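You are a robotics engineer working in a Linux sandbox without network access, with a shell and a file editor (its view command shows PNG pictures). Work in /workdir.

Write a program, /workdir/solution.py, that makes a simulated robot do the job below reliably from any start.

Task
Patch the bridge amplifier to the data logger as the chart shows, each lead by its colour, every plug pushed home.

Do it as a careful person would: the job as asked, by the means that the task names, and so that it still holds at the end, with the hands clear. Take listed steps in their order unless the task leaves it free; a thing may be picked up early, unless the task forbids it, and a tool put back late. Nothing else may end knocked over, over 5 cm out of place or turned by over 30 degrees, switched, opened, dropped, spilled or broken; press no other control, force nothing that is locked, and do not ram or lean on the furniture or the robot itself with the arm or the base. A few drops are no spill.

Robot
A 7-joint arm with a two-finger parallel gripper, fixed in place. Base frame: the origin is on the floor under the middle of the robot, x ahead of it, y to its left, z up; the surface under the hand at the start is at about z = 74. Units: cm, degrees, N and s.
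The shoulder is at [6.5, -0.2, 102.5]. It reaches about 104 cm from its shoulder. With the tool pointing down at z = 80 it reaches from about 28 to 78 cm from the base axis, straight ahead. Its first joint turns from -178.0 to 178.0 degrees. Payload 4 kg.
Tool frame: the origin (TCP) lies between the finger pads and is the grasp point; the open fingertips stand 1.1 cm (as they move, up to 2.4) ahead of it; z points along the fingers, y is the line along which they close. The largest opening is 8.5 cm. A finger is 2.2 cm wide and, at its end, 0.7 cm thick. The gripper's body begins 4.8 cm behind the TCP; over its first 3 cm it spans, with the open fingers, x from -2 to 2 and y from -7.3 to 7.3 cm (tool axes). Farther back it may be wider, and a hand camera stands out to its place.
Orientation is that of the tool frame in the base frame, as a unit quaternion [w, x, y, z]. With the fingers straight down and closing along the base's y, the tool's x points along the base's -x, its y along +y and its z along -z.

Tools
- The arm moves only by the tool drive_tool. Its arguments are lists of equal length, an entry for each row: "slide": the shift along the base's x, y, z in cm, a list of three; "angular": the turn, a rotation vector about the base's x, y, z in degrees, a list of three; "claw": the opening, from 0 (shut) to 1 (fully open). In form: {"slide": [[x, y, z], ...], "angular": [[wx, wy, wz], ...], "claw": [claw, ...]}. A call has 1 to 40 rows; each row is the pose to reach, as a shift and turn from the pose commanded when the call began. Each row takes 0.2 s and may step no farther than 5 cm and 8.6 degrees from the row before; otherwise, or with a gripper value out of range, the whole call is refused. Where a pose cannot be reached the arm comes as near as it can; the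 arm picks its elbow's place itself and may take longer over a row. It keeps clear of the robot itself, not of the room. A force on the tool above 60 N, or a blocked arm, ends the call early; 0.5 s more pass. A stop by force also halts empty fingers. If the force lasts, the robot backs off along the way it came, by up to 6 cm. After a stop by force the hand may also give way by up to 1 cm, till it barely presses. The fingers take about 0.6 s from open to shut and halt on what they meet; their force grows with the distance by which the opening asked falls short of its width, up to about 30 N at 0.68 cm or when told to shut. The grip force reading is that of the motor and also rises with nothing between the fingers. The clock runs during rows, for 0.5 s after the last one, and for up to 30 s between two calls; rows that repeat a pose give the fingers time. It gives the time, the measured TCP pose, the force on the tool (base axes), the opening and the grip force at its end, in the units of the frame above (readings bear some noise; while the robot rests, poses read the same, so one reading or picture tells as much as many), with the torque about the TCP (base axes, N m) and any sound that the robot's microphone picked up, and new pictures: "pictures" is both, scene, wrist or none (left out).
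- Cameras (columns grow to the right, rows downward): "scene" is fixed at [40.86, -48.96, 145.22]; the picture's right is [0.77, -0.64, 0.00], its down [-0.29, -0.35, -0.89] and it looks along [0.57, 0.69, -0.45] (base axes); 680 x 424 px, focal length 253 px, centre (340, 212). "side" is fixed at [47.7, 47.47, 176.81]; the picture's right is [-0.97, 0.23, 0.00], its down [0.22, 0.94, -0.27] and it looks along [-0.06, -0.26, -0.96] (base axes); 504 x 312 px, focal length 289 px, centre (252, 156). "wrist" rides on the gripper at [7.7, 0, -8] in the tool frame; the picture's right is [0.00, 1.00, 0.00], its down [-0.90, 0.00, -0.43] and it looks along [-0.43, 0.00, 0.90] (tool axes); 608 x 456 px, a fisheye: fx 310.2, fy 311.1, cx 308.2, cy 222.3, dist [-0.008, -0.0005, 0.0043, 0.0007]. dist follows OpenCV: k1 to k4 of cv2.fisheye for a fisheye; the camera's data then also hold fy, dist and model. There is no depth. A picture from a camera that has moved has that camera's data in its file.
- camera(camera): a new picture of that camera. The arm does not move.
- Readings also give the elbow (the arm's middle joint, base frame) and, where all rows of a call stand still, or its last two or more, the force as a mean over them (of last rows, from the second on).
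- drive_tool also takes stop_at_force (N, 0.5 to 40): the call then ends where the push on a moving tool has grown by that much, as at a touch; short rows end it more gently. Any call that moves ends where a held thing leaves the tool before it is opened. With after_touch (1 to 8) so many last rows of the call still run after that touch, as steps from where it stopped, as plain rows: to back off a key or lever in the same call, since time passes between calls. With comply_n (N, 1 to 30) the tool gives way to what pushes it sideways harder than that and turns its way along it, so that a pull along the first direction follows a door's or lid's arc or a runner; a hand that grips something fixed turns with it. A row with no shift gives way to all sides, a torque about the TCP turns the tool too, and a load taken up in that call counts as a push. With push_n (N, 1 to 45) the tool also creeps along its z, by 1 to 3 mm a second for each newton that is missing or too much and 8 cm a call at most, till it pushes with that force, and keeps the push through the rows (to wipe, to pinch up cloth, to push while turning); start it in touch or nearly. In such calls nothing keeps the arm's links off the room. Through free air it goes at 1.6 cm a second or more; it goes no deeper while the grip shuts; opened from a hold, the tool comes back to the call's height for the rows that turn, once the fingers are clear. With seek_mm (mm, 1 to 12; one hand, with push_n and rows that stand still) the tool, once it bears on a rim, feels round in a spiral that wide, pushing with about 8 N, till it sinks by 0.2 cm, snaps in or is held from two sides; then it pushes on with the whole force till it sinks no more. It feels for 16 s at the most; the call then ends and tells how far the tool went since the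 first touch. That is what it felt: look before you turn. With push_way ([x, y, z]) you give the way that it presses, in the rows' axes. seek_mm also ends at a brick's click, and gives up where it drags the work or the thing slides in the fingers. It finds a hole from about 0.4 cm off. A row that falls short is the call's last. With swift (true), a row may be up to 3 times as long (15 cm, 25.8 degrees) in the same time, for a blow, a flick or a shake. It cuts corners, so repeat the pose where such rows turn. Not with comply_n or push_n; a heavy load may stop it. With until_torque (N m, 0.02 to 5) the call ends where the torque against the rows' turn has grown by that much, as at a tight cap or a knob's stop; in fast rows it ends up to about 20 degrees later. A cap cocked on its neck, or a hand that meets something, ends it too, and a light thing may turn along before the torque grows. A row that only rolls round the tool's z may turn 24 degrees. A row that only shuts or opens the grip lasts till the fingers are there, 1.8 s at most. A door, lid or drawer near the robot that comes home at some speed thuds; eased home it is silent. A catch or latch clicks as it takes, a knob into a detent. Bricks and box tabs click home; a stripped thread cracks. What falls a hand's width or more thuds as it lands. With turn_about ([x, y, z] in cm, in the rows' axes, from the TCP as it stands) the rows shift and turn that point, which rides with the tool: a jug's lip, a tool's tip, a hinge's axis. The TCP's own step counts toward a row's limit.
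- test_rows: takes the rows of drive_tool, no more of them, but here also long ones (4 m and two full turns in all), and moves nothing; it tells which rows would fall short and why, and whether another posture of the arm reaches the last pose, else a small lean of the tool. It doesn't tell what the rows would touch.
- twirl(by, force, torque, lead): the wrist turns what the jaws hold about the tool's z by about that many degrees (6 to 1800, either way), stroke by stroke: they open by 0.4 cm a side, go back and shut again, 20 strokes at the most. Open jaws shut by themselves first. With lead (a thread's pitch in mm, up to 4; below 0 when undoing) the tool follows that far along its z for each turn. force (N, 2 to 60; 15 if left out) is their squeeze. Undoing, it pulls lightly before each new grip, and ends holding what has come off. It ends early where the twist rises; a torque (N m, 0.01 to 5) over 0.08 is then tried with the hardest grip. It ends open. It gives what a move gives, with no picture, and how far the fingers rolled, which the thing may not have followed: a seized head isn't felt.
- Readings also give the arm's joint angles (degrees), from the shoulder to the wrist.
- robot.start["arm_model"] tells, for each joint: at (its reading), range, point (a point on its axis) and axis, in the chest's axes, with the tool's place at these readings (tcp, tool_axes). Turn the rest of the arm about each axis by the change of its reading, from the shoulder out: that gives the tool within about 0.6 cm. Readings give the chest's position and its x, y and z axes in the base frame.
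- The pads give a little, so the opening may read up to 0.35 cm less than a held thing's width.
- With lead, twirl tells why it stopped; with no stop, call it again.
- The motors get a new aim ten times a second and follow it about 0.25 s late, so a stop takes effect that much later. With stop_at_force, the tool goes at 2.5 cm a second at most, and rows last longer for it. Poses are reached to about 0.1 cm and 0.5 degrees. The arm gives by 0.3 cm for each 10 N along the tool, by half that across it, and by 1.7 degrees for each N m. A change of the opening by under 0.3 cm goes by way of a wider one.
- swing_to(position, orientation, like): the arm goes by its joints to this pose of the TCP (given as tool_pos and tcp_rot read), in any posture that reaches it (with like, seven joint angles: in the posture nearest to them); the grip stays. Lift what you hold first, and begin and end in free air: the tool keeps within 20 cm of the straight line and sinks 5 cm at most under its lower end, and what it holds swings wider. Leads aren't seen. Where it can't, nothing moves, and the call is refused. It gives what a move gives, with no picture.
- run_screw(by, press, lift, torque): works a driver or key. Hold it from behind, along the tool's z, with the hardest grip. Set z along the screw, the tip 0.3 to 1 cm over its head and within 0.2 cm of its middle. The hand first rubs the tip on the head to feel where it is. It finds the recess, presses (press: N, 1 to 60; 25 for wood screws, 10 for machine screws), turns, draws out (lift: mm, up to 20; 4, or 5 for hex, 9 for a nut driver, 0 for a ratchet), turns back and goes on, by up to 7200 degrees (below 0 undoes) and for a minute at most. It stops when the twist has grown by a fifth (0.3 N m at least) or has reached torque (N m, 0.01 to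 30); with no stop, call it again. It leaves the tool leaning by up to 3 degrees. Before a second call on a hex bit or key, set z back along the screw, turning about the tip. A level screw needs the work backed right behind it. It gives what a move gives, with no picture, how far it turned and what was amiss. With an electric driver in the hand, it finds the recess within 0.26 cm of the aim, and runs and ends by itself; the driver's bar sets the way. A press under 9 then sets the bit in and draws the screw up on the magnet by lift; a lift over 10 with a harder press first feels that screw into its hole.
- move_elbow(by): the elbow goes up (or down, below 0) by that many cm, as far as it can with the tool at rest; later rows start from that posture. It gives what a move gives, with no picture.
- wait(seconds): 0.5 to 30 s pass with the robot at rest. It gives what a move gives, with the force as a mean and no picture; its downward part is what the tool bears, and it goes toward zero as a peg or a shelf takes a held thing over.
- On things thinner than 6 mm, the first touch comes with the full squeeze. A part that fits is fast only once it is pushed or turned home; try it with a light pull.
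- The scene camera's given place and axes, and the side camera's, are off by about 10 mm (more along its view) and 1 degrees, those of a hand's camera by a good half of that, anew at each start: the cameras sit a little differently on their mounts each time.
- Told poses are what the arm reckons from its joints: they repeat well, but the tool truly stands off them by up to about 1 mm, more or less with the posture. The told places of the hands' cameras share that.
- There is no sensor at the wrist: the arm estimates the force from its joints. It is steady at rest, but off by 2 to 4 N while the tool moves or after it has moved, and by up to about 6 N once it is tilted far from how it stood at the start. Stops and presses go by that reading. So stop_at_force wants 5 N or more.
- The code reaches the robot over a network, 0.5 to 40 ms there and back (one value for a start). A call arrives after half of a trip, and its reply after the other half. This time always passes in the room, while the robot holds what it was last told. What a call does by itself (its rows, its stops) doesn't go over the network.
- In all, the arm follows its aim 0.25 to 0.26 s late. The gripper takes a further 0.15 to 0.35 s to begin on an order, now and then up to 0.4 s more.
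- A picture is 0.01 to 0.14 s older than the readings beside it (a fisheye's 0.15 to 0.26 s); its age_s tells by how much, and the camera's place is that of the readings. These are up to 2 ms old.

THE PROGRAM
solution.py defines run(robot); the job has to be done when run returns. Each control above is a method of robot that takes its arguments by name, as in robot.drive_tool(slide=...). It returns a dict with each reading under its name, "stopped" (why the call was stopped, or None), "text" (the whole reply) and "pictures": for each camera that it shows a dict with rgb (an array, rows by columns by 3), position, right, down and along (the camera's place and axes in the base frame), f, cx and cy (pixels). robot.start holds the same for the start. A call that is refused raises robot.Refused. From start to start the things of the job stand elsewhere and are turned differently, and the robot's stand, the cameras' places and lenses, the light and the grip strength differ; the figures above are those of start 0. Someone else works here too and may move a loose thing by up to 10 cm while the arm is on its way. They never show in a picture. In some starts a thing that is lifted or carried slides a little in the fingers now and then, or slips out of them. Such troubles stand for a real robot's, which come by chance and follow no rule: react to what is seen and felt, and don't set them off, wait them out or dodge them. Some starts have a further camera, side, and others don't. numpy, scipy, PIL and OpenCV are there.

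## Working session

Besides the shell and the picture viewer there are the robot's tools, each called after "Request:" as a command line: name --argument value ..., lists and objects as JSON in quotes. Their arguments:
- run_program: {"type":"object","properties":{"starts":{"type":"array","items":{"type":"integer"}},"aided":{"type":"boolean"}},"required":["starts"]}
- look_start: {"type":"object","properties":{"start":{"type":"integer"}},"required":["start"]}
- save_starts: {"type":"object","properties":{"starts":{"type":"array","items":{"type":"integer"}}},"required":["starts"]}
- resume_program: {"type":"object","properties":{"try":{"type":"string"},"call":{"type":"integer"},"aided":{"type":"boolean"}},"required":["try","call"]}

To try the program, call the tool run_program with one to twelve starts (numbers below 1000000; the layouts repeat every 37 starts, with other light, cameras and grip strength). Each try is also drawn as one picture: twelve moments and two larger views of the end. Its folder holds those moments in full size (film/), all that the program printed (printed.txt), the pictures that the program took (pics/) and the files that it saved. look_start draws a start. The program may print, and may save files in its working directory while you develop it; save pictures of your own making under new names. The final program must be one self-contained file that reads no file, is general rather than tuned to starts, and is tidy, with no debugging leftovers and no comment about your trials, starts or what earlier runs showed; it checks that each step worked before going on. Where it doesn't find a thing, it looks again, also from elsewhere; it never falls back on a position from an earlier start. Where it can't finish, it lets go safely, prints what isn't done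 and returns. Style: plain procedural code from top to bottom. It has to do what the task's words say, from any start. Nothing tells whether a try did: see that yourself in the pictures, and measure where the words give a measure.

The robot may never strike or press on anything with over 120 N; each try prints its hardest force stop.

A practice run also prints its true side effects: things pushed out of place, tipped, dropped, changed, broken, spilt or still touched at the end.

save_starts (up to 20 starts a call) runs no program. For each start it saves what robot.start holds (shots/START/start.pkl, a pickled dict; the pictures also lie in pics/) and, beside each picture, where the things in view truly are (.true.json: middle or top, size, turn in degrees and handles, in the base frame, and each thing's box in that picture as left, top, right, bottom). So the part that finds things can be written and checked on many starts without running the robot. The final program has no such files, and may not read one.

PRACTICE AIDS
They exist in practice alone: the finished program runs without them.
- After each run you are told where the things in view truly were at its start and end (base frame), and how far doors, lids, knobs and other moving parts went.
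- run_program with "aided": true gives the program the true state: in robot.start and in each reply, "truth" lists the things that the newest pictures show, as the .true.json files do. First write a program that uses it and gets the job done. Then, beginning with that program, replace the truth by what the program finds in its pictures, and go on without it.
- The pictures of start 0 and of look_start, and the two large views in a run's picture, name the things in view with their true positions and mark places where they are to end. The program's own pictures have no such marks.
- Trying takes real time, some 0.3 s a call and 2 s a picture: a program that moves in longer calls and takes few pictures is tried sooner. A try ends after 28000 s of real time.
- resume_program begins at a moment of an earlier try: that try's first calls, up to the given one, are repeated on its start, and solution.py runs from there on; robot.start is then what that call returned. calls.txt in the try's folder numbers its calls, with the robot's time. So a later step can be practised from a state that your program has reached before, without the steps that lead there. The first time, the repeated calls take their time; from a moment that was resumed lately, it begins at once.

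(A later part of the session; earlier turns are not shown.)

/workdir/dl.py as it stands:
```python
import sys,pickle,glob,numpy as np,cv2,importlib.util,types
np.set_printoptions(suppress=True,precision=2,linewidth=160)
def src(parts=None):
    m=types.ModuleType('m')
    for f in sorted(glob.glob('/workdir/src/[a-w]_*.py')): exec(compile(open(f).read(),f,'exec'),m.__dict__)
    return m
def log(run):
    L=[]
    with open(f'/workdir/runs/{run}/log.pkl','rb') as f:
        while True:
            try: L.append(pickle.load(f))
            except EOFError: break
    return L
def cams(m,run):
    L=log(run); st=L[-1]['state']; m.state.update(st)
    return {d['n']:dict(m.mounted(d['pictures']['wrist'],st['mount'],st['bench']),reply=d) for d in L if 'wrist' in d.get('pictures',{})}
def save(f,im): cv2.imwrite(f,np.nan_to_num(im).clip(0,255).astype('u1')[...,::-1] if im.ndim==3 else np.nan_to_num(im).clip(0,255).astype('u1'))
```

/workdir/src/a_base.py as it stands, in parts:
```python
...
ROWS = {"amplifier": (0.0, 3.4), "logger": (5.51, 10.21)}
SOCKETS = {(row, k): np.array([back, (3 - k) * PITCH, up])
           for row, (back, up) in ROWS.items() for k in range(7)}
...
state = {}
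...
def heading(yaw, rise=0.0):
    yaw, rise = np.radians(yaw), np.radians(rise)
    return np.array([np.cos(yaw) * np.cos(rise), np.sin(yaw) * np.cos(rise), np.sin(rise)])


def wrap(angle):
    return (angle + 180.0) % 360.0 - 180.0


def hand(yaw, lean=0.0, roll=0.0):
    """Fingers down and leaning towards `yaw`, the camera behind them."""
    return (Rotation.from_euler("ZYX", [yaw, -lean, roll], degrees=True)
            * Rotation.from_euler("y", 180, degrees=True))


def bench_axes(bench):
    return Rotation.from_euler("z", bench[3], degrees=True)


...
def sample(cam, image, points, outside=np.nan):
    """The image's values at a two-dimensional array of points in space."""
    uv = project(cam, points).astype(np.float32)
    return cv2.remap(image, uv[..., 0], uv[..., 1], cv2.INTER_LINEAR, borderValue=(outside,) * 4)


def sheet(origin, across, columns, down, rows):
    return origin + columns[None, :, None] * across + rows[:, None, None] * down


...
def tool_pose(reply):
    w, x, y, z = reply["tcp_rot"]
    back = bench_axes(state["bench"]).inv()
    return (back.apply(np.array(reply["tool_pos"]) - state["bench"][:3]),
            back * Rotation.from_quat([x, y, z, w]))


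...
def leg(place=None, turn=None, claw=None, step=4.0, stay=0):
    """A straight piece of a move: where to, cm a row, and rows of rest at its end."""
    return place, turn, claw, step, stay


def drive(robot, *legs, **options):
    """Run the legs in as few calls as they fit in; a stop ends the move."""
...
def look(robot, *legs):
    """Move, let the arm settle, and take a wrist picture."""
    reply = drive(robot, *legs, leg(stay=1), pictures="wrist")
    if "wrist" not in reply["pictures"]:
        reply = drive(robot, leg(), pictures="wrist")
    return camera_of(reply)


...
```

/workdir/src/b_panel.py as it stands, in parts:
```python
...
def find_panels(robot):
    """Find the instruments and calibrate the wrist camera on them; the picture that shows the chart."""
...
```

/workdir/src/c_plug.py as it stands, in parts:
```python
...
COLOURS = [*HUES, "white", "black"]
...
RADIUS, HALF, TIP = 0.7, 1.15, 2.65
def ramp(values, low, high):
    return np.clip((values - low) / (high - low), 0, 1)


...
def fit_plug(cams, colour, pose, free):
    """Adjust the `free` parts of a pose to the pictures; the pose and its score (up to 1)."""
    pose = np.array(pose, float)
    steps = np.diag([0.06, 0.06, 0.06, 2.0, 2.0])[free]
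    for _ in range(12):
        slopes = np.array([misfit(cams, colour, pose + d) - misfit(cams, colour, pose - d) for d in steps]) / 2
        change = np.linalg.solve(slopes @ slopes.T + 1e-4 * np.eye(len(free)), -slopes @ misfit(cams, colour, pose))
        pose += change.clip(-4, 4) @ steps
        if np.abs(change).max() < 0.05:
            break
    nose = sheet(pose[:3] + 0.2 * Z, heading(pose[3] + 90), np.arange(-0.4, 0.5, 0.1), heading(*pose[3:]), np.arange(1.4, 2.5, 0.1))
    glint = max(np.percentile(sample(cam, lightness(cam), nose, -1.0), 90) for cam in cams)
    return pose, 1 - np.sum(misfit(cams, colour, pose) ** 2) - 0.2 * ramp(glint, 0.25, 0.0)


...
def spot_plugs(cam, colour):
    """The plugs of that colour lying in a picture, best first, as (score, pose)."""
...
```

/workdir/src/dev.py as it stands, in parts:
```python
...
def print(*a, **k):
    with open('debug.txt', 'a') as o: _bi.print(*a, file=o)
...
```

```bash
cd /workdir; python3 - <<'E'
s=open('src/c_plug.py').read()
s=s.replace("- 0.2 * ramp(glint, 0.25, 0.0)","- (0.2 * ramp(glint, 0.25, 0.0) if colour == \"black\" else 0)")
open('src/c_plug.py','w').write(s)
E
cat > src/x_exp.py <<'E'


LEAN = 10.0
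OPEN = 0.33
CHART = {"red": (0, 2), "green": (1, 0), "blue": (2, 4), "yellow": (3, 1), "white": (4, 6), "orange": (5, 3), "black": (6, 5)}


def survey(robot, colours=COLOURS):
    cams = [look(robot, leg([-4, y, 22], hand(0, -5), OPEN)) for y in (-20, 0, 20)]
    if "white" not in state:
        w = np.nanmedian(sample(cams[1], cams[1]["rgb"].astype(np.float32), sheet(0 * Z, X, np.arange(-22, -2, .5), Y, np.arange(-25, 25, .5))).reshape(-1, 3), 0)
        state["white"] = (w / w.mean()).astype(np.float32)
    found = {}
    for colour in colours:
        keep = []
        for score, pose in sorted((p for cam in cams for p in spot_plugs(cam, colour)), key=lambda p: -p[0]):
            if all(np.hypot(*(pose - o)[:2]) > 1.3 for _, o in keep):
                keep.append((score, pose))
        found[colour] = keep
        print(colour, [(round(s, 2), p.round(1).tolist()) for s, p in keep])
    return found


def pick(robot, colour, pose):
    side = heading(pose[3] + 90) * np.sign(-pose[1] * np.cos(np.radians(pose[3])) + 1e-3)
    turn = hand(pose[3], LEAN)
    first = look(robot, leg(state["place"] * [1, 1, 0] + 15 * Z), leg(pose[:3] * [1, 1, 0] + 14 * Z + 9 * side, turn, OPEN))
    seen = [p for p in spot_plugs(first, colour) if np.hypot(*(p[1] - pose)[:2]) < 12]
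    if not seen:
        return None
    score, pose = min(seen, key=lambda p: np.hypot(*(p[1] - pose)[:2]))
    turn = hand(pose[3], LEAN)
    second = look(robot, leg(pose[:3] * [1, 1, 0] + 14 * Z, turn), leg(pose[:3] * [1, 1, 0] + 9.5 * Z))
    pose, score2 = fit_plug([first, second], colour, pose, [0, 1, 2, 3, 4])
    print('plug', colour, pose.round(2), round(score, 2), round(score2, 2))
    turn = hand(pose[3], LEAN)
    place = pose[:3] - 0.2 * heading(pose[3]) - 1.85 * turn.apply(Z)
    place[2] = 2.62
    drive(robot, leg(place + 2.2 * Z, turn))
    r = drive(robot, leg(place, step=0.6, stay=1), stop_at_force=10)
    r = drive(robot, leg(claw=0.0, stay=3))
    p, t = tool_pose(r)
    tip = t.inv().apply(pose[:3] + TIP * heading(*pose[3:]) - p) * [1, 0, 1]
    print('held', r['grip_width'], tip.round(2))
    if not 1.1 < r['grip_width'] < 1.6:
        drive(robot, leg(claw=OPEN, stay=2))
        return None
    return tip, pose[4]


def insert(robot, socket, tip, rise):
    turn = hand(0, LEAN - rise)
    at = SOCKETS[socket] - turn.apply(tip)
    high = max(at[2] + 2.5, 10)
    drive(robot, leg(state["place"] * [1, 1, 0] + high * Z, step=2))
    drive(robot, leg((at - 4.5 * X) * [1, 1, 0] + high * Z, turn, step=2.5), leg(at - 4.5 * X, step=2))
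    cam = look(robot, leg(at - 0.8 * X, step=1.5))
    for dz in (0.05, 0.3, -0.2, 0.55, -0.45):
        drive(robot, leg(at - 0.4 * X + dz * Z, turn))
        r = drive(robot, leg(at + 2.0 * X + dz * Z, step=0.3), stop_at_force=17)
        depth = (tool_pose(r)[0] - at)[0]
        print('push', socket, dz, 'depth %.2f' % depth, 'snap' in r['text'])
        if 'snap' in r['text']:
            break
    ok = 'snap' in r['text']
    if not ok:
        drive(robot, leg(at - 5 * X))
    look(robot, leg(claw=0.27, stay=3))
    drive(robot, leg(state["place"] + 2.5 * Z, step=1), leg(state["place"] * [1, 1, 0] + 16 * Z - 2 * X))
    return ok


def run(robot):
    state.update(bench=np.zeros(4), mount=np.zeros(6), claw=1.0, reply=robot.start)
    state["place"], state["turn"] = tool_pose(robot.start)
    cam = find_panels(robot)
    print(state['bench'].round(2), state['mount'].round(2))
    found = survey(robot)
    order = ["yellow", "orange", "green", "red", "black", "blue", "white"]
    if robot.start["tool_pos"][0] > 25: jobs = [(c, r) for c in order for r in (0, 1)]
    else: jobs = [(c, r) for r in (0, 1) for c in order]
    for colour, row in jobs:
        socket = (list(ROWS)[row], CHART[colour][row])
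        for attempt in range(2):
            if attempt or not found[colour]:
                found.update(survey(robot, [colour]))
            if not found[colour]:
                continue
            held = pick(robot, colour, found[colour].pop(0)[1])
            if held and insert(robot, socket, *held):
                break
        look(robot, leg([-6, 0, 22], hand(0, 5), 1.0))
    look(robot, leg([-12, 0, 16], hand(0, 30), 1.0))
E
cat src/a_base.py src/b_panel.py src/c_plug.py src/x_exp.py src/dev.py > solution.py
```

```text
(no output)
```

Request:
run_program --starts '[0,12]' --aided true

```text
start 0: the program ran to its end; ended at 442 s after 223 calls; force stops 0; side effects: none; picture: runs/010_start0/film.png
truly, at the start (base frame, cm): red lead middle [22.5, 46.1, 74.3]; red plug middle [24.6, 56.0, 74.7], turned 156.0 degrees; red plug middle [28.8, 54.2, 74.7], turned 154.0 degrees; green lead middle [37.8, 12.0, 74.5]; green plug middle [41.8, 21.5, 74.7], turned 146.0 degrees; green plug middle [46.1, 17.9, 74.7], turned 140.0 degrees; blue lead middle [21.7, 35.9, 74.3]; blue plug middle [26.6, 44.6, 74.7], turned 139.0 degrees; blue plug middle [29.5, 42.4, 74.7], turned 142.0 degrees; yellow lead middle [40.9, 21.3, 74.3]; yellow plug middle [43.6, 31.1, 74.7], turned 151.0 degrees; yellow plug middle [47.7, 28.9, 74.7], turned 152.0 degrees; white lead middle [55.7, 8.6, 74.3]; white plug middle [64.1, 14.8, 74.7], turned 103.0 degrees; white plug middle [65.1, 10.3, 74.7], turned 103.0 degrees; orange lead middle [33.5, 28.5, 74.3]
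truly, at the end (base frame, cm): red lead middle [44.9, 33.4, 82.8]; red plug middle [45.3, 34.6, 75.1], turned 147.0 degrees; red plug middle [45.9, 42.6, 84.2], turned 133.0 degrees; green lead middle [50.8, 28.0, 79.9]; green plug middle [46.8, 22.5, 74.9], turned -48.0 degrees; green plug middle [41.4, 28.1, 74.7], turned 88.0 degrees; blue lead middle [43.4, 31.4, 79.6]; blue plug middle [42.0, 38.7, 77.4], turned 135.0 degrees; blue plug middle [52.4, 36.1, 84.2], turned 134.0 degrees; yellow lead middle [42.9, 23.4, 74.3]; yellow plug middle [42.9, 33.2, 74.8], turned 11.0 degrees; yellow plug middle [48.7, 30.6, 74.7], turned -49.0 degrees; white lead middle [41.7, 25.2, 75.7]; white plug middle [47.3, 32.4, 75.0], turned 111.0 degrees; white plug middle [48.5, 32.2, 77.3], turned 135.0 degrees; orange lead middle [52.4, 29.7, 84.2]

start 12: the program ran to its end; ended at 463 s after 251 calls; force stops 1, the hardest at 65 N; side effects: none; picture: runs/010_start12/film.png
truly, at the start (base frame, cm): red lead middle [13.4, 43.8, 74.3]; red plug middle [22.0, 49.4, 74.7], turned 110.0 degrees; red plug middle [23.5, 45.0, 74.7], turned 110.0 degrees; green lead middle [44.1, 24.7, 74.3]; green plug middle [48.0, 34.1, 74.7], turned 145.0 degrees; green plug middle [51.7, 31.4, 74.7], turned 145.0 degrees; blue lead middle [21.3, 51.3, 74.5]; blue plug middle [26.5, 60.0, 74.7], turned 133.0 degrees; blue plug middle [29.7, 56.6, 74.7], turned 133.0 degrees; yellow lead middle [36.5, 32.1, 74.3]; yellow plug middle [40.2, 41.6, 74.7], turned 146.0 degrees; yellow plug middle [44.0, 39.0, 74.7], turned 146.0 degrees; white lead middle [52.3, 10.4, 74.3]; white plug middle [56.4, 19.7, 74.7], turned 143.0 degrees; white plug middle [60.1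, 16.9, 74.7], turned 143.0 degrees; orange lead middle [23.8, 35.9, 74.3]
truly, at the end (base frame, cm): red lead middle [37.4, 43.0, 79.8]; red plug middle [45.9, 49.5, 84.2], turned 137.0 degrees; red plug middle [35.3, 52.2, 77.4], turned 132.0 degrees; green lead middle [36.2, 37.4, 75.4]; green plug middle [48.9, 36.2, 74.7], turned -84.0 degrees; green plug middle [38.7, 48.6, 77.3], turned -41.0 degrees; blue lead middle [34.0, 40.4, 75.5]; blue plug middle [42.0, 45.7, 77.5], turned 135.0 degrees; blue plug middle [35.9, 49.5, 74.7], turned 170.0 degrees; yellow lead middle [40.3, 33.3, 76.2]; yellow plug middle [45.3, 42.4, 77.4], turned 137.0 degrees; yellow plug middle [46.5, 40.2, 75.0], turned 155.0 degrees; white lead middle [50.6, 28.1, 79.9]; white plug middle [46.1, 37.0, 75.2], turned -176.0 degrees; white plug middle [58.9, 36.6, 84.1], turned 136.0 degrees; orange lead middle [43.3, 37.8, 78.2]
```

```bash
cd /workdir; grep -v '^  #' runs/010_start0/debug.txt | cut -c1-150 | head -120
```

```text
panels: 60 sightings of sockets, error 0.13 px
[46.41 36.57 74.06 44.81] [ 0.29 -0.36 -0.56 -0.39  0.09 -0.76]
red [(np.float64(0.95), [-1.7, 29.1, 0.7, 20.3, 0.0]), (np.float64(0.94), [-0.0, 24.8, 0.7, 18.7, 0.0])]
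orange [(np.float64(0.94), [-5.3, 6.8, 0.7, 5.8, 0.0]), (np.float64(0.93), [-4.8, 2.2, 0.7, 6.3, 0.0])]
yellow [(np.float64(0.97), [-4.5, -6.4, 0.7, 16.3, 0.0]), (np.float64(0.96), [-5.9, -1.9, 0.7, 16.3, 0.0])]
green [(np.float64(0.99), [-13.8, -7.5, 0.7, 10.2, 0.0]), (np.float64(0.99), [-13.3, -13.0, 0.7, 4.8, 0.0])]
blue [(np.float64(0.93), [-8.4, 19.7, 0.7, 3.0, 0.0]), (np.float64(0.93), [-7.8, 16.0, 0.7, 6.8, 0.0])]
white [(np.float64(0.9), [-2.6, -27.9, 0.7, -31.2, 0.0]), (np.float64(0.8), [-5.1, -31.8, 0.7, -30.6, 0.0])]
black [(np.float64(0.89), [-14.0, -17.9, 0.7, 8.1, 0.0]), (np.float64(0.78), [-13.4, -22.4, 0.7, 7.2, 0.0])]
plug yellow [-4.38 -6.36  0.53 17.43  2.23] 0.95 0.93
held 1.39 [-2.77  0.    2.49]
push ('amplifier', 3) 0.05 depth 1.17 True
plug yellow [-3.95  0.83  0.95 -2.15  5.1 ] 0.93 0.91
held 0.71 [-2.63  0.    3.2 ]
yellow [(np.float64(0.91), [-2.6, 0.1, 0.7, -1.0, 0.0])]
plug orange [-5.26  6.57  0.88  7.16  1.7 ] 0.92 0.93
held 1.39 [-2.85 -0.    2.25]
push ('amplifier', 5) 0.05 depth 1.04 True
plug orange [-5.04  1.77  0.96 33.97  6.65] 0.89 0.91
held 0.0 [-2.5  -0.    3.54]
orange [(np.float64(0.87), [-5.1, 2.0, 0.7, 40.5, 0.0]), (np.float64(0.69), [-1.1, -10.2, 0.7, -2.4, 0.0])]
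plug orange [-5.16  2.1   0.77 40.85  1.24] 0.91 0.92
held 1.39 [-2.74  0.    2.41]
push ('logger', 3) 0.05 depth 1.15 True
plug green [-10.55  -7.83   0.68 -20.63  -3.49] 0.87 0.87
held 1.39 [-2.73 -0.    2.61]
push ('amplifier', 1) 0.05 depth 1.04 True
plug green [-12.27 -10.62   0.58 -71.81  -0.44] 0.89 0.9
held 1.39 [-2.77 -0.    2.7 ]
push ('logger', 0) 0.05 depth 0.91 True
plug red [-1.7  29.17  0.63 20.13  0.99] 0.95 0.96
held 1.39 [-2.7  -0.    2.81]
push ('amplifier', 0) 0.05 depth 1.04 True
plug red [-3.23 21.7   0.55 37.51  1.77] 0.95 0.95
held 1.39 [-2.77  0.    2.51]
push ('logger', 2) 0.05 depth 1.14 True
black [(np.float64(0.88), [-14.0, -17.9, 0.7, 8.1, 0.0]), (np.float64(0.78), [-13.4, -22.4, 0.7, 7.1, 0.0])]
plug black [-14.17 -17.78   0.78   8.86   5.37] 0.84 0.88
held 1.39 [-2.73  0.    2.19]
push ('logger', 5) 0.05 depth 0.94 True
plug blue [-6.45 15.32  0.84  6.03  6.04] 0.82 0.82
held 0.0 [-2.59  0.    3.2 ]
blue [(np.float64(0.95), [-7.1, 18.3, 0.7, 15.0, 0.0]), (np.float64(0.93), [-6.7, 13.5, 0.7, 18.9, 0.0])]
plug blue [-7.2  18.34  0.65 14.54  1.  ] 0.97 0.97
held 1.39 [-2.97  0.    2.33]
push ('amplifier', 2) 0.05 depth 1.15 True
plug blue [-4.67  9.95  1.13 51.65 -3.28] 0.97 0.97
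held 1.5 [-2.52 -0.    2.21]
push ('logger', 4) 0.05 depth -0.63 False
push ('logger', 4) 0.3 depth -0.54 False
push ('logger', 4) -0.2 depth 0.35 True
plug white [ -2.62 -27.86   0.76 -32.12  -3.55] 0.85 0.85
held 1.39 [-2.68  0.    2.54]
push ('amplifier', 4) 0.05 depth 0.82 False
push ('amplifier', 4) 0.3 depth 0.85 False
push ('amplifier', 4) -0.2 depth 0.27 False
push ('amplifier', 4) 0.55 depth 0.26 False
push ('amplifier', 4) -0.45 depth 0.29 False
white [(np.float64(0.91), [-6.9, -23.3, 0.7, -48.6, 0.0]), (np.float64(0.87), [-6.7, -4.3, 0.7, 19.3, 0.0])]
plug white [ -6.9  -23.32   0.73 -49.95  -4.44] 0.86 0.85
held 1.39 [-2.72 -0.    2.65]
push ('amplifier', 4) 0.05 depth 1.11 True
white []
```

```bash
cd /workdir; sed -n 22,62p runs/010_start0/debug.txt | cut -c1-200
```

```text
  #13 drive P 3.4s t 47.9 pos -4.55 -6.24 9.50 ang 17.2 10.1 0.1 F 1.4 -1.9 -1.6 w 2.79 g 0 q -8 61 -74 100 -114 -62 -23 
plug yellow [-4.38 -6.36  0.53 17.43  2.23] 0.95 0.93
  #14 drive 0.9s t 49.0 pos -4.88 -6.49 4.74 ang 17.3 10.1 0.1 F 1.4 -2.2 -2.0 w 2.79 g 0 q -7 65 -71 102 -108 -58 -27 
  #15 drive 1.1s t 50.6 pos -4.87 -6.54 2.59 ang 17.2 10.1 0.1 F -1.1 -0.4 0.1 w 2.79 g 0 q -6 67 -68 103 -105 -56 -28 
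  #16 drive 2.9s t 52.3 pos -4.86 -6.55 2.60 ang 17.2 10.1 0.1 F -0.8 -0.8 0.5 w 1.39 g 30 q -6 67 -68 103 -105 -56 -28 
held 1.39 [-2.77  0.    2.49]
  #17 drive 3.3s t 53.7 pos -4.88 -6.48 10.03 ang 17.3 10.1 0.1 F 1.1 -0.4 -3.3 w 1.39 g 30 q -8 61 -75 100 -114 -63 -23 
  #18 drive 5.1s t 55.4 pos -7.55 0.05 5.46 ang -0.0 8.0 -0.2 F 1.2 -1.6 -0.8 w 1.39 g 30 q 3 58 -66 108 -109 -56 -56 
  #19 drive P 5.7s t 56.9 pos -3.91 0.02 5.47 ang -0.0 8.0 -0.1 F 0.7 -1.7 -1.4 w 1.39 g 30 q 5 60 -66 101 -110 -58 -52 
  #20 drive 1.7s t 57.6 pos -3.41 0.05 5.48 ang -0.0 8.0 -0.1 F 0.2 -0.1 -2.5 w 1.39 g 30 q 6 61 -66 100 -111 -59 -51 
  #21 drive 6.4s t 60.1 pos -1.92 -0.05 5.40 ang -0.0 7.4 -0.3 F -2.0 -1.4 -3.1 w 1.39 g 29 q 7 62 -65 96 -112 -60 -49 ['heard: snap', 'stopped in row 8: the force on the tool changed by as much a']
push ('amplifier', 3) 0.05 depth 1.17 True
  #22 drive P 3.6s t 62.0 pos -1.88 0.02 5.56 ang -0.0 7.9 -0.0 F -0.7 -0.9 -1.5 w 2.28 g 0 q 7 62 -65 96 -112 -60 -49 
  #23 drive 1.2s t 63.9 pos -3.88 0.07 16.18 ang -0.0 8.0 0.1 F -0.8 -1.8 -1.9 w 2.28 g 0 q 2 52 -74 94 -122 -69 -43 
  #24 drive P 2.7s t 65.2 pos -5.96 0.05 22.15 ang 0.0 5.5 0.6 F 0.6 -1.6 -1.7 w 8.53 g 0 q 0 48 -78 90 -130 -77 -38 
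  #25 drive P 2.6s t 67.2 pos -8.45 6.83 14.12 ang 16.4 10.6 0.1 F 0.8 -0.6 -2.1 w 2.89 g 0 q 4 52 -77 107 -118 -62 -42 
  #26 drive P 3.5s t 69.7 pos -3.76 0.90 9.65 ang -3.2 10.3 0.3 F 0.7 -0.3 -1.9 w 2.89 g 0 q 5 55 -67 101 -114 -58 -54 
plug yellow [-3.95  0.83  0.95 -2.15  5.1 ] 0.93 0.91
  #27 drive 1.3s t 70.9 pos -4.47 0.97 4.89 ang -2.5 10.2 0.3 F -0.4 -2.0 -1.2 w 2.89 g 0 q 6 59 -63 105 -108 -54 -59 
  #28 drive 2.4s t 72.5 pos -4.44 1.15 3.55 ang -2.3 10.3 0.4 F -0.4 -0.9 -0.3 w 2.89 g 0 q 7 60 -62 105 -106 -52 -60 ['stopped in row 5: the force on the tool changed by as much a']
  #29 drive 4.6s t 74.4 pos -4.48 0.74 3.86 ang -2.9 10.4 0.3 F -1.6 -3.6 3.5 w 0.71 g 30 q 6 60 -62 105 -106 -52 -60 
held 0.71 [-2.63  0.    3.2 ]
  #30 drive 4.2s t 76.8 pos -4.53 0.58 3.89 ang -3.2 10.2 0.3 F 0.0 0.2 -0.5 w 2.79 g 0 q 6 59 -62 105 -107 -53 -60 
  #31 drive P 3.8s t 79.3 pos -4.00 -20.01 21.99 ang 0.0 -5.0 -0.1 F -1.4 -1.5 -0.2 w 2.79 g 0 q -4 56 -70 62 -129 -95 -7 
  #32 drive P 3.0s t 81.2 pos -3.96 -0.02 22.02 ang 0.0 -5.0 -0.1 F -0.7 -0.9 -1.0 w 2.79 g 0 q 11 52 -71 74 -134 -90 -31 
  #33 drive P 2.5s t 83.2 pos -3.98 20.03 22.01 ang 0.0 -5.0 -0.1 F -1.0 -2.0 -1.7 w 2.79 g 0 q 35 53 -67 67 -136 -90 -49 
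yellow [(np.float64(0.91), [-2.6, 0.1, 0.7, -1.0, 0.0])]
  #34 drive P 4.3s t 87.4 pos -2.83 -8.92 13.99 ang -0.9 9.9 0.1 F 0.6 -0.8 -1.6 w 2.79 g 0 q -6 54 -71 94 -121 -64 -33 
  #35 drive P 2.7s t 89.6 pos -6.03 -0.06 22.06 ang 0.2 5.3 -0.1 F -0.3 -2.0 -0.9 w 8.53 g 0 q 1 46 -76 90 -132 -75 -37 
  #36 drive P 2.7s t 91.1 pos -4.45 -2.19 14.01 ang 5.9 10.0 0.1 F 0.6 -0.8 -1.3 w 2.79 g 0 q -2 52 -72 99 -121 -62 -36 
  #37 drive P 3.3s t 93.7 pos -5.25 6.62 9.51 ang 7.3 10.0 -0.0 F 0.4 -1.9 -1.5 w 2.79 g 0 q 11 54 -66 104 -115 -56 -51 
plug orange [-5.26  6.57  0.88  7.16  1.7 ] 0.92 0.93
  #38 drive 0.9s t 94.6 pos -5.73 6.48 4.85 ang 7.3 10.1 0.0 F 0.0 -1.1 -1.5 w 2.79 g 0 q 12 57 -62 107 -109 -52 -56 
  #39 drive 1.2s t 96.2 pos -5.79 6.54 2.57 ang 7.3 10.0 -0.0 F -1.0 -1.7 0.0 w 2.79 g 0 q 14 59 -59 108 -106 -49 -58 
  #40 drive 1.8s t 98.0 pos -5.80 6.51 2.68 ang 7.3 10.0 -0.0 F -0.6 -1.5 0.4 w 1.39 g 30 q 14 59 -59 107 -106 -49 -58 
held 1.39 [-2.85 -0.    2.25]
  #41 drive 2.5s t 99.3 pos -5.78 6.42 10.06 ang 7.3 10.0 -0.0 F 2.0 0.1 -1.3 w 1.39 g 30 q 10 53 -67 104 -116 -56 -50 
  #42 drive 7.4s t 101.8 pos -7.64 -9.16 5.20 ang -0.1 8.4 -0.1 F -0.8 -2.8 -1.2 w 1.39 g 30 q -8 57 -63 106 -112 -52 -41 
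  #43 drive P 5.5s t 103.3 pos -3.96 -9.18 5.24 ang -0.1 8.4 0.0 F -0.3 -1.4 -1.2 w 1.39 g 30 q -4 60 -63 99 -113 -56 -38 
  #44 drive 1.4s t 104.1 pos -3.53 -9.14 5.28 ang -0.1 8.4 0.0 F -0.2 -0.1 -3.7 w 1.39 g 30 q -4 60 -63 98 -114 -56 -38 
  #45 drive 7.3s t 106.4 pos -2.10 -9.26 5.37 ang -0.0 8.1 -0.1 F -1.3 -1.6 1.5 w 1.39 g 30 q -2 61 -63 94 -115 -58 -36 ['heard: snap', 'stopped in row 8: the force on the tool changed by as much a']
```

```bash
cd /workdir; for r in 010_start0 010_start12; do echo $r; grep -E "pop|thud|left the|leaves|slid|reach|60 N|blocked" runs/$r/debug.txt | cut -c1-110,135-260; done; grep -v '^  #' runs/010_start12/debug.txt | cut -c1-100 | tail -n +10
cat > ov.py <<'E'
from dl import *
m=src(); r=sys.argv[1]; L=[d for d in log(r) if 'wrist' in d.get('pictures',{})]
if sys.argv[2]=='ov': sel=[d for d in L if d['grip_width']>8][1:]; sel=sel[:int(sys.argv[3])] if len(sys.argv)>3 else sel
else: sel=[d for d in L if str(d['n']) in sys.argv[2].split(',')]
out=[]
for d in sel:
    im=d['pictures']['wrist']['rgb'][::-1,::-1].copy(); g=110/np.median(im[250:]); im=(im*g).clip(0,255).astype('u1')[60:,40:-40].copy()
    cv2.putText(im,str(d['n']),(4,18),0,.6,(255,255,0)); out.append(im)
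n=min(3,len(out))
while len(out)%n: out.append(out[0]*0)
save('v/a.png',np.vstack([np.hstack(out[i:i+n]) for i in range(0,len(out),n)]))
E
python3 ov.py 010_start0 ov 9
```

```text
010_start0
  #61 drive 3.4s t 138.5 pos -5.49 1.86 3.03 ang 40.8 10.0 -0.0 F -1.9 -0.9 6.5 w 2.79 g 0 q 2 65 -67 104 -109
  #148 drive P 11.5s t 302.1 pos -4.15 -20.04 21.80 ang -0.3 -5.6 0.3 F 0.7 -0.9 -2.3 w 2.79 g 0 q -3 54 -62 6op, pop']
  #169 drive 4.8s t 342.0 pos -5.00 9.60 5.95 ang 50.8 9.5 0.1 F -1.1 -0.1 -2.9 w 1.39 g 29 q 12 60 -66 100 -1ow 4: the held thing left the tool; the commande']
  #170 drive 10.3s t 344.4 pos -2.00 -4.54 11.77 ang 0.0 13.5 0.2 F -1.5 -0.5 -0.4 w 1.36 g 30 q 1 48 -59 99 -']
  #205 drive P 8.3s t 405.0 pos -0.06 -17.34 14.02 ang -48.5 10.8 -0.1 F -0.1 -1.8 -1.2 w 2.79 g 0 q 4 46 -43  pop']
010_start12
  #120 drive 4.3s t 237.6 pos -9.41 -22.42 9.91 ang -158.0 10.2 0.8 F 1.9 1.2 -0.9 w 1.39 g 34 q -1 88 -107 73each, approached as far as the arm can: row 3 (row 3']
  #122 drive 4.5s t 242.3 pos -4.09 -4.52 5.25 ang -140.6 10.4 0.8 F 2.1 -0.2 0.5 w 1.39 g 35 q 18 87 -96 70 -ch, approached as far as the arm can: row 3 (row 3']
  #123 drive 1.9s t 243.2 pos -3.92 -4.77 5.24 ang -141.1 10.3 0.9 F -0.1 1.0 1.7 w 1.39 g 34 q 18 88 -98 70 -ch, approached as far as the arm can: row 2 (row 2']
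  #124 drive 1.5s t 243.9 pos -3.90 -4.75 5.23 ang -141.1 10.2 0.9 F -0.2 0.8 2.5 w 1.39 g 34 q 18 88 -98 70 -ch, approached as far as the arm can: row 1 (row 1']
  #125 drive 1.7s t 244.9 pos -3.77 -4.81 5.19 ang -141.2 9.8 1.3 F -2.3 1.3 1.4 w 1.39 g 34 q 18 88 -98 71 -8h, approached as far as the arm can: row 2 (row 2']
  #126 drive 1.8s t 245.6 pos -3.77 -4.81 5.19 ang -141.2 9.8 1.3 F -2.3 1.3 1.4 w 1.39 g 34 q 18 88 -98 71 -8h, approached as far as the arm can: row 1 (row 1']
  #127 drive 2.3s t 246.5 pos -3.73 -4.83 5.16 ang -141.0 9.7 1.5 F -4.0 2.3 2.0 w 1.39 g 34 q 18 88 -98 71 -8h, approached as far as the arm can: row 2 (row 2']
  #128 drive 1.0s t 247.2 pos -3.73 -4.83 5.16 ang -141.0 9.7 1.5 F -4.0 2.5 1.9 w 1.39 g 34 q 18 88 -98 71 -8h, approached as far as the arm can: row 1 (row 1']
  #129 drive 2.1s t 248.1 pos -3.68 -4.89 5.12 ang -141.0 9.6 1.7 F -7.0 1.9 2.0 w 1.39 g 34 q 18 88 -97 71 -8h, approached as far as the arm can: row 2 (row 2']
  #130 drive 1.8s t 248.8 pos -3.68 -4.89 5.12 ang -141.0 9.6 1.7 F -6.9 2.0 1.9 w 1.39 g 33 q 18 88 -97 71 -8h, approached as far as the arm can: row 1 (row 1']
  #131 drive 3.5s t 249.9 pos -3.47 -4.87 5.04 ang -141.3 8.4 2.3 F -13.9 -2.3 1.4 w 1.39 g 34 q 18 90 -102 72each, approached as far as the arm can: row 3 (row 3']
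  #135 drive P 2.9s t 255.8 pos -9.56 -5.61 16.37 ang -133.9 9.7 -0.1 F 1.1 0.4 0.7 w 2.75 g 0 q 14 79 -106 79each, approached as far as the arm can: row 2 (row 2']
  #136 drive P 2.4s t 256.5 pos -9.61 -5.53 16.39 ang -133.4 9.9 0.4 F 2.0 0.1 0.1 w 2.75 g 0 q 14 79 -106 80 ach, approached as far as the arm can: row 1 (row 1']
  #137 drive P 2.3s t 257.2 pos -9.73 -5.35 16.39 ang -133.4 9.9 0.4 F 3.1 0.3 1.4 w 2.75 g 0 q 14 79 -106 80 ach, approached as far as the arm can: row 1 (row 1']
  #138 drive 1.8s t 259.6 pos -9.78 -5.19 14.97 ang -131.8 9.5 0.5 F 2.7 1.0 0.4 w 2.75 g 0 q 14 81 -107 82 -9h, approached as far as the arm can: row 2 (row 2']
  #140 drive 1.0s t 261.6 pos -9.92 -5.18 14.96 ang -131.8 9.4 0.6 F 2.7 0.4 2.1 w 2.75 g 0 q 14 81 -107 82 -9h, approached as far as the arm can: row 1 (row 1']
  #142 drive 0.8s t 263.1 pos -9.98 -5.08 14.96 ang -131.3 9.4 0.5 F 2.1 0.7 2.4 w 2.75 g 0 q 14 81 -107 82 -9h, approached as far as the arm can: row 1 (row 1']
  #143 drive 2.6s t 267.2 pos -9.35 -5.71 6.62 ang -131.9 9.7 0.8 F 2.0 -0.4 0.8 w 2.75 g 0 q 12 87 -100 85 -9h, approached as far as the arm can: row 15 (row ']
  #146 drive P 2.6s t 271.8 pos -9.42 -5.79 6.64 ang -131.8 9.4 0.7 F 2.7 -0.4 -0.4 w 8.53 g 0 q 13 93 -108 86each, approached as far as the arm can: row 1 (row 1']
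  #147 drive P 2.8s t 272.9 pos -9.59 -5.69 14.01 ang -132.3 9.4 0.8 F 3.3 0.3 0.5 w 8.53 g 0 q 13 83 -107 82 ach, approached as far as the arm can: row 3 (row 3']
  #148 drive P 2.8s t 274.7 pos -9.66 -5.59 14.00 ang -132.0 9.5 1.1 F 3.0 -0.8 -0.6 w 2.75 g 0 q 13 83 -107 8reach, approached as far as the arm can: row 1 (row 1']
  #149 drive 1.1s t 275.5 pos -9.72 -5.52 13.90 ang -131.5 9.5 1.1 F 2.4 0.1 0.8 w 2.75 g 0 q 13 83 -107 83 -9h, approached as far as the arm can: row 1 (row 1']
  #150 drive 1.4s t 277.2 pos -8.77 -5.06 11.95 ang -132.1 9.6 1.5 F 1.5 1.2 0.6 w 2.75 g 0 q 15 86 -107 82 -9h, approached as far as the arm can: row 5 (row 5']
  #153 drive P 2.6s t 281.3 pos -8.83 -4.98 11.97 ang -131.9 9.6 1.5 F 2.1 -0.1 0.2 w 2.79 g 0 q 15 86 -107 82each, approached as far as the arm can: row 1 (row 1']
  #154 drive P 2.3s t 282.0 pos -8.91 -4.91 11.99 ang -131.6 9.1 1.7 F 2.1 -0.7 -0.3 w 2.79 g 0 q 14 86 -108 8reach, approached as far as the arm can: row 1 (row 1']
  #155 drive P 2.5s t 282.7 pos -8.98 -4.80 12.07 ang -130.9 9.1 1.7 F 1.1 0.3 0.3 w 2.79 g 0 q 14 86 -108 83 ach, approached as far as the arm can: row 1 (row 1']
  #156 drive P 3.0s t 285.2 pos -9.09 -4.66 15.00 ang -131.6 9.2 2.2 F 1.6 -1.6 0.4 w 2.79 g 0 q 15 82 -107 82each, approached as far as the arm can: row 2 (row 2']
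  #157 drive P 2.7s t 286.6 pos -9.16 -4.60 14.96 ang -131.1 9.3 2.2 F 3.5 -1.5 0.8 w 2.79 g 0 q 15 82 -107 82each, approached as far as the arm can: row 1 (row 1']
  #158 drive 0.9s t 287.5 pos -9.25 -4.66 14.94 ang -131.1 9.2 2.2 F 3.0 -0.4 0.0 w 2.79 g 0 q 15 82 -107 82 -ch, approached as far as the arm can: row 1 (row 1']
  #159 drive 1.2s t 289.1 pos -8.38 -4.26 12.81 ang -131.2 8.9 2.4 F 2.3 1.5 0.8 w 2.79 g 0 q 16 85 -108 82 -9h, approached as far as the arm can: row 5 (row 5']
  #162 drive P 3.0s t 293.8 pos -8.46 -4.18 12.81 ang -131.2 9.0 2.3 F 1.9 1.5 0.4 w 8.53 g 0 q 16 85 -108 82 ach, approached as far as the arm can: row 1 (row 1']
  #163 drive P 2.8s t 295.4 pos -8.57 -4.11 15.03 ang -131.2 8.8 3.0 F 0.8 1.2 -0.2 w 2.89 g 0 q 16 82 -107 82each, approached as far as the arm can: row 2 (row 2']
plug yellow [-5.87  2.95  0.77 10.52  1.28] 0.95 0.96
held 1.39 [-2.77  0.    2.24]
push ('amplifier', 3) 0.05 depth 1.02 True
plug orange [-11.41  11.63   0.75  -7.97   2.71] 0.89 0.87
held 1.39 [-2.81  0.    2.15]
push ('amplifier', 5) 0.05 depth 0.18 False
push ('amplifier', 5) 0.3 depth 1.05 True
plug green [ -4.77 -12.35   0.59   9.33  -1.38] 0.97 0.97
held 1.39 [-2.59  0.    2.83]
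push ('amplifier', 1) 0.05 depth 0.14 False
push ('amplifier', 1) 0.3 depth 0.83 False
push ('amplifier', 1) -0.2 depth 0.27 False
push ('amplifier', 1) 0.55 depth 0.21 False
push ('amplifier', 1) -0.45 depth 0.25 False
green [(np.float64(0.97), [-6.1, 8.2, 0.7, 30.4, 0.0]), (np.float64(0.93), [-4.6, -6.7, 0.7, -20.8, 
plug green [-6.12  8.29  0.71 30.33  0.34] 0.97 0.97
held 1.39 [-2.84  0.    2.41]
push ('amplifier', 1) 0.05 depth 1.01 True
plug red [-15.21  17.26   0.68 -25.42   1.13] 0.96 0.95
held 1.39 [-2.64  0.    2.39]
push ('amplifier', 0) 0.05 depth 0.19 False
push ('amplifier', 0) 0.3 depth 0.17 False
push ('amplifier', 0) -0.2 depth 1.09 True
black [(np.float64(0.81), [-0.9, -25.6, 0.7, 23.9, 0.0]), (np.float64(0.7), [1.0, -29.6, 0.7, 26.3, 
plug blue [ 4.45 30.25  0.43 14.83  2.17] 0.97 0.95
held 1.39 [-2.74  0.    2.55]
push ('amplifier', 2) 0.05 depth 1.33 True
plug white [ -10.04  -24.04    0.93 -172.25   -1.54] 0.76 0.73
held 1.39 [-2.87 -0.    2.48]
push ('amplifier', 4) 0.05 depth -0.61 False
push ('amplifier', 4) 0.3 depth -0.46 False
push ('amplifier', 4) -0.2 depth -0.42 False
push ('amplifier', 4) 0.55 depth -0.37 False
push ('amplifier', 4) -0.45 depth -0.16 False
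white [(np.float64(0.96), [-8.2, -5.3, 0.7, 43.2, 0.0]), (np.float64(0.9), [-6.9, -28.9, 0.7, -53.1,
plug white [ -8.36  -5.48   0.54  42.35 -13.25] 0.95 0.96
held 0.0 [4.48 0.   6.04]
plug yellow [-2.52 -3.11  1.85 17.55  6.86] 0.94 0.94
held 0.0 [9.35 0.   8.47]
yellow [(np.float64(0.95), [-2.5, -3.3, 0.7, 16.3, 0.0]), (np.float64(0.63), [-2.1, -0.4, 0.7, 0.4, 
plug yellow [-2.56 -3.02  1.88 17.09  3.15] 0.94 0.96
held 0.0 [8.6  0.   9.76]
plug orange [-10.18   2.92   0.82  81.07   2.29] 0.89 0.89
held 1.39 [-2.85 -0.    2.22]
push ('logger', 3) 0.05 depth 0.83 True
plug green [ -4.15  -7.2    0.55 -46.21 -15.92] 0.79 0.86
held 0.27 [-2.13  0.    4.29]
green [(np.float64(0.96), [-0.6, 8.0, 0.7, 0.0, 0.0]), (np.float64(0.95), [-0.6, 10.0, 0.7, 0.7, 0.0
plug green [-0.24 10.74  0.82 -0.56  3.35] 0.8 0.42
held 0.0 [-1.05  0.    8.48]
plug red [-8.03 23.16  0.75 51.46  0.3 ] 0.97 0.97
held 1.39 [-2.85  0.    2.34]
push ('logger', 2) 0.05 depth 1.00 True
plug black [ -4.23 -22.85   0.62 -14.31  -6.77] 0.92 0.92
held 1.39 [-2.55  0.    2.8 ]
push ('logger', 5) 0.05 depth 0.16 False
push ('logger', 5) 0.3 depth 0.13 False
push ('logger', 5) -0.2 depth 1.05 True
plug blue [-3.55 11.94  0.89 33.19 -3.13] 0.98 0.98
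held 0.0 [-2.33  0.    4.82]
blue [(np.float64(0.92), [-3.2, 11.6, 0.7, 32.5, 0.0]), (np.float64(0.72), [-0.7, 5.2, 0.7, 3.0, 0.0
plug blue [-3.22 11.72  0.69 32.83 -1.88] 0.85 0.87
held 0.0 [-2.09 -0.    4.78]
plug white [ -6.77 -28.58   0.8  -50.26  -3.6 ] 0.91 0.89
held 1.39 [-2.69  0.    2.31]
push ('logger', 6) 0.05 depth 1.23 True
```

View /workdir/v/a.png

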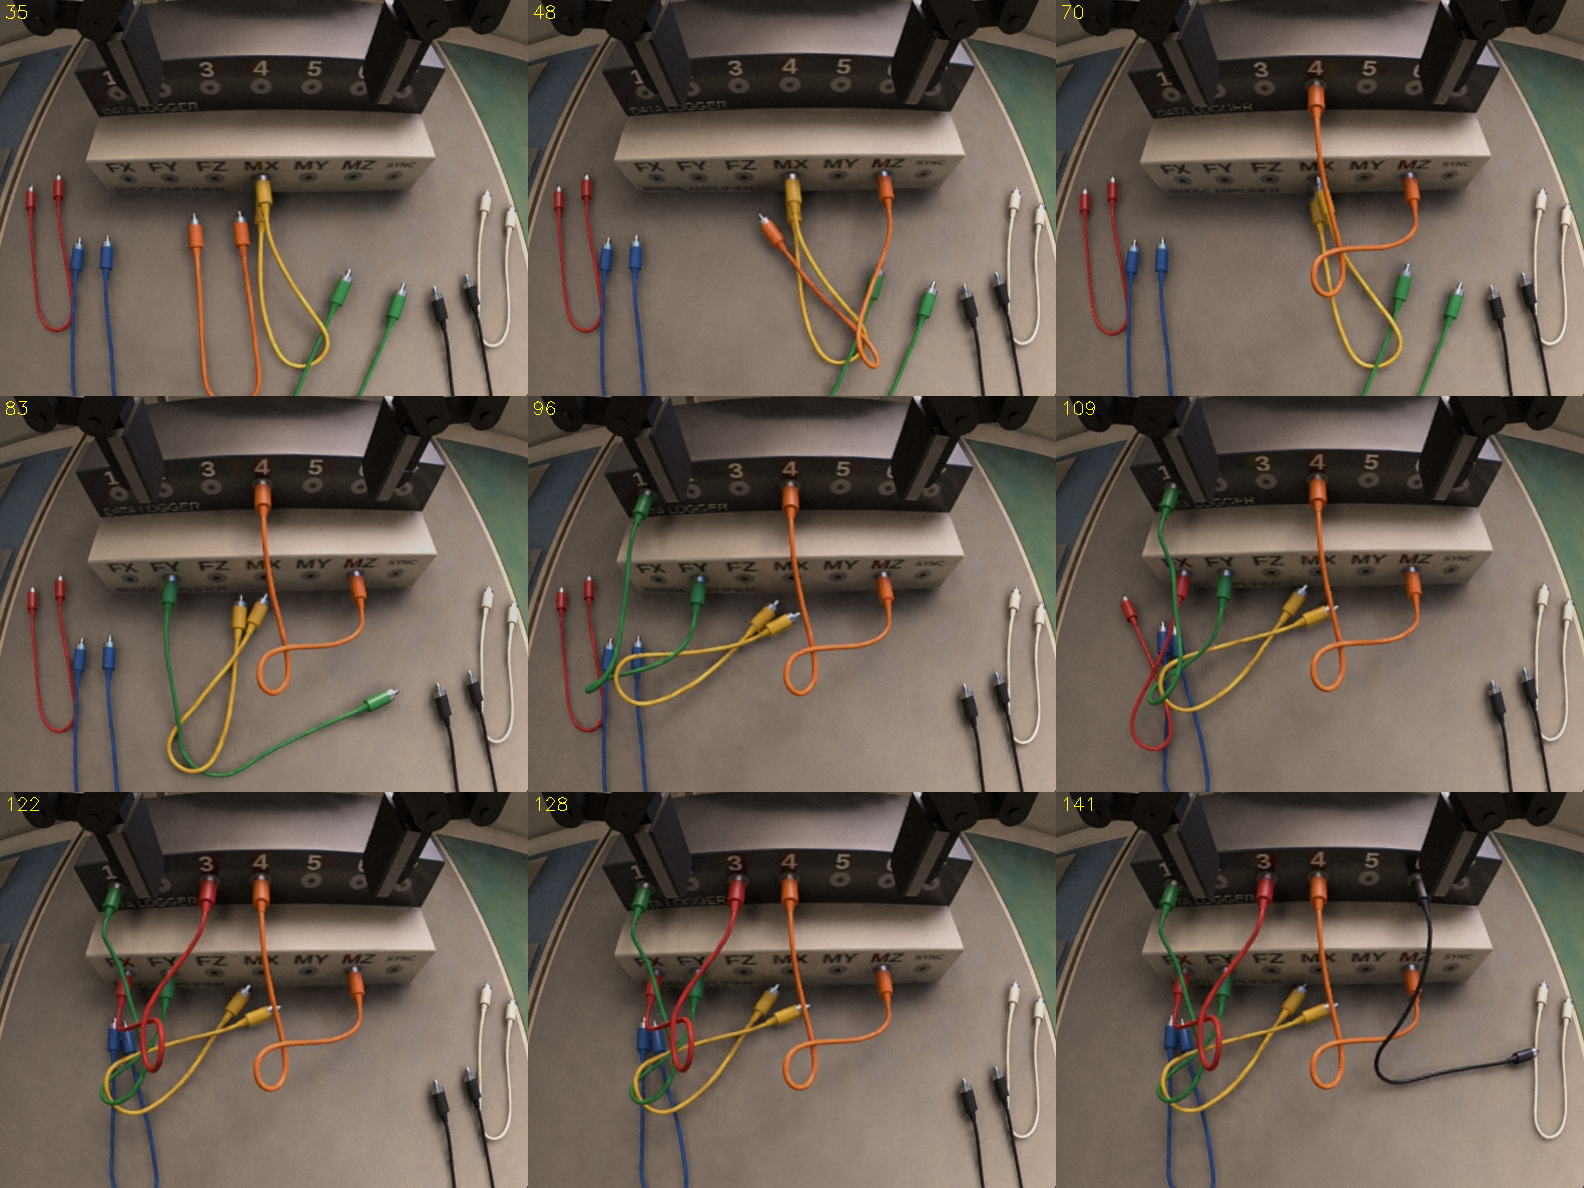

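```bash
cd /workdir; cat > t13.py <<'E'
from dl import *
import re
m=src()
def tr(d,name):
    st=d['state']; out=[]
    for t in d.get('truth',[]):
        if t['name']==name: out.append(np.r_[m.bench_axes(st['bench']).inv().apply(np.array(t['centre'])-st['bench'][:3]),m.wrap(t.get('yaw',0)-90-st['bench'][3]),t['tilt']])
    return out
if __name__=='__main__':
  for r in ('010_start0','010_start12'):
    L={d['n']:d for d in log(r)}; n=0
    for s in open(f'runs/{r}/debug.txt'):
        if s.startswith('  #'): n=int(s.split()[0][1:])
        if s.startswith('plug'):
            col=s.split()[1]; p=np.array(re.search(r'\[(.*)\]',s).group(1).split(),float)
            T=tr(L[n],col+' plug')
            if T: print(n,col,p,min(T,key=lambda t:np.hypot(*(t-p)[:2])))
  d=L[19]; print(d['truth'][:3])
E
python3 t13.py
cat > ih.py <<'E'
from dl import *
m=src(); out=[]
for r in sys.argv[1:]:
  for d in log(r):
    if 'wrist' in d.get('pictures',{}) and 1.2<d['grip_width']<1.6:
        im=d['pictures']['wrist']['rgb']; c=d['pictures']['wrist']; x,y=int(c['cx']),int(c['cy'])
        im=cv2.resize(im[y-30:y+150,x-40:x+40].astype('f4'),None,fx=2,fy=2,interpolation=cv2.INTER_CUBIC); im=(255*(im.clip(0)/255)**.7)
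        cv2.putText(im,str(d['n']),(4,18),0,.6,(255,255,0)); out.append(im)
out=out[:22]
while len(out)%11: out.append(out[0]*0)
save('v/a.png',np.vstack([np.hstack(out[i:i+11]) for i in range(0,len(out),11)]))
E
python3 ih.py 010_start0 010_start12
```

```text
13 yellow [-4.38 -6.36  0.53 17.43  2.23] [-4.49 -6.36  0.64 17.19 90.  ]
26 yellow [-3.95  0.83  0.95 -2.15  5.1 ] [-3.81  0.72  0.64 -2.81 90.  ]
72 green [-10.55  -7.83   0.68 -20.63  -3.49] [-10.57  -7.93   0.64 -19.81  90.  ]
85 green [-12.27 -10.62   0.58 -71.81  -0.44] [-12.54 -10.77   0.64 -71.81  90.  ]
98 red [-1.7  29.17  0.63 20.13  0.99] [-1.78 29.15  0.64 21.19 90.  ]
111 red [-3.23 21.7   0.55 37.51  1.77] [-3.38 21.72  0.64 38.19 90.  ]
143 blue [-6.45 15.32  0.84  6.03  6.04] [-6.47 15.35  0.64  7.19 90.  ]
152 blue [-7.2  18.34  0.65 14.54  1.  ] [-7.33 18.31  0.64 15.19 90.  ]
165 blue [-4.67  9.95  1.13 51.65 -3.28] [-4.61 10.26  0.64 52.19 90.  ]
182 white [ -2.62 -27.86   0.76 -32.12  -3.55] [ -2.79 -27.92   0.64 -31.81  90.  ]
206 white [ -6.9  -23.32   0.73 -49.95  -4.44] [ -7.12 -23.48   0.64 -49.81  90.  ]
13 yellow [-5.87  2.95  0.77 10.52  1.28] [-5.75  3.14  0.6  11.05 90.  ]
41 green [ -4.77 -12.35   0.59   9.33  -1.38] [ -4.82 -12.21   0.6   10.05  90.  ]
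65 green [-6.12  8.29  0.71 30.33  0.34] [  -6.03    8.51    0.6  -148.95   90.  ]
78 red [-15.21  17.26   0.68 -25.42   1.13] [-15.16  17.34   0.6  -24.95  90.  ]
101 blue [ 4.45 30.25  0.43 14.83  2.17] [ 4.27 30.44  0.6  16.05 90.  ]
115 white [ -10.04  -24.04    0.93 -172.25   -1.54] [ -9.76 -23.81   0.6    8.05  90.  ]
141 white [ -8.36  -5.48   0.54  42.35 -13.25] [-8.   -4.79  1.4  44.05 89.  ]
148 yellow [-2.52 -3.11  1.85 17.55  6.86] [-2.35 -3.08  0.6  16.05 90.  ]
157 yellow [-2.56 -3.02  1.88 17.09  3.15] [-2.35 -3.08  0.6  16.05 90.  ]
177 green [ -4.15  -7.2    0.55 -46.21 -15.92] [ -4.18  -7.05   0.6  136.05  90.  ]
186 green [-0.24 10.74  0.82 -0.56  3.35] [  -1.51    9.36    3.3  -179.95   90.  ]
193 red [-8.03 23.16  0.75 51.46  0.3 ] [-8.1  23.43  0.6  51.05 90.  ]
223 blue [-3.55 11.94  0.89 33.19 -3.13] [-3.42 12.26  0.6  33.05 90.  ]
232 blue [-3.22 11.72  0.69 32.83 -1.88] [-3.28 11.98  0.6  33.05 90.  ]
239 white [ -6.77 -28.58   0.8  -50.26  -3.6 ] [ -6.85 -28.54   0.6  -49.95  90.  ]
[{'name': 'red lead', 'centre': [13.4, 43.8, 74.3], 'corners': [[8.3, 40.2, 74.2], [21.5, 44.3, 74.7], [19.9, 48.6, 74.7], [7.2, 43.4, 74.2]], 'top_z': 74.7}, {'name': 'red plug', 'centre': [22.0, 49.4, 74.7], 'size': [1.4, 1.4, 4.8], 'yaw': 110.0, 'tilt': 90, 'foot_top_z': [74.0, 75.4]}, {'name': 'red plug', 'centre': [23.5, 45.0, 74.7], 'size': [1.4, 1.4, 4.8], 'yaw': 110.0, 'tilt': 90, 'foot_top_z': [74.0, 75.4]}]
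```

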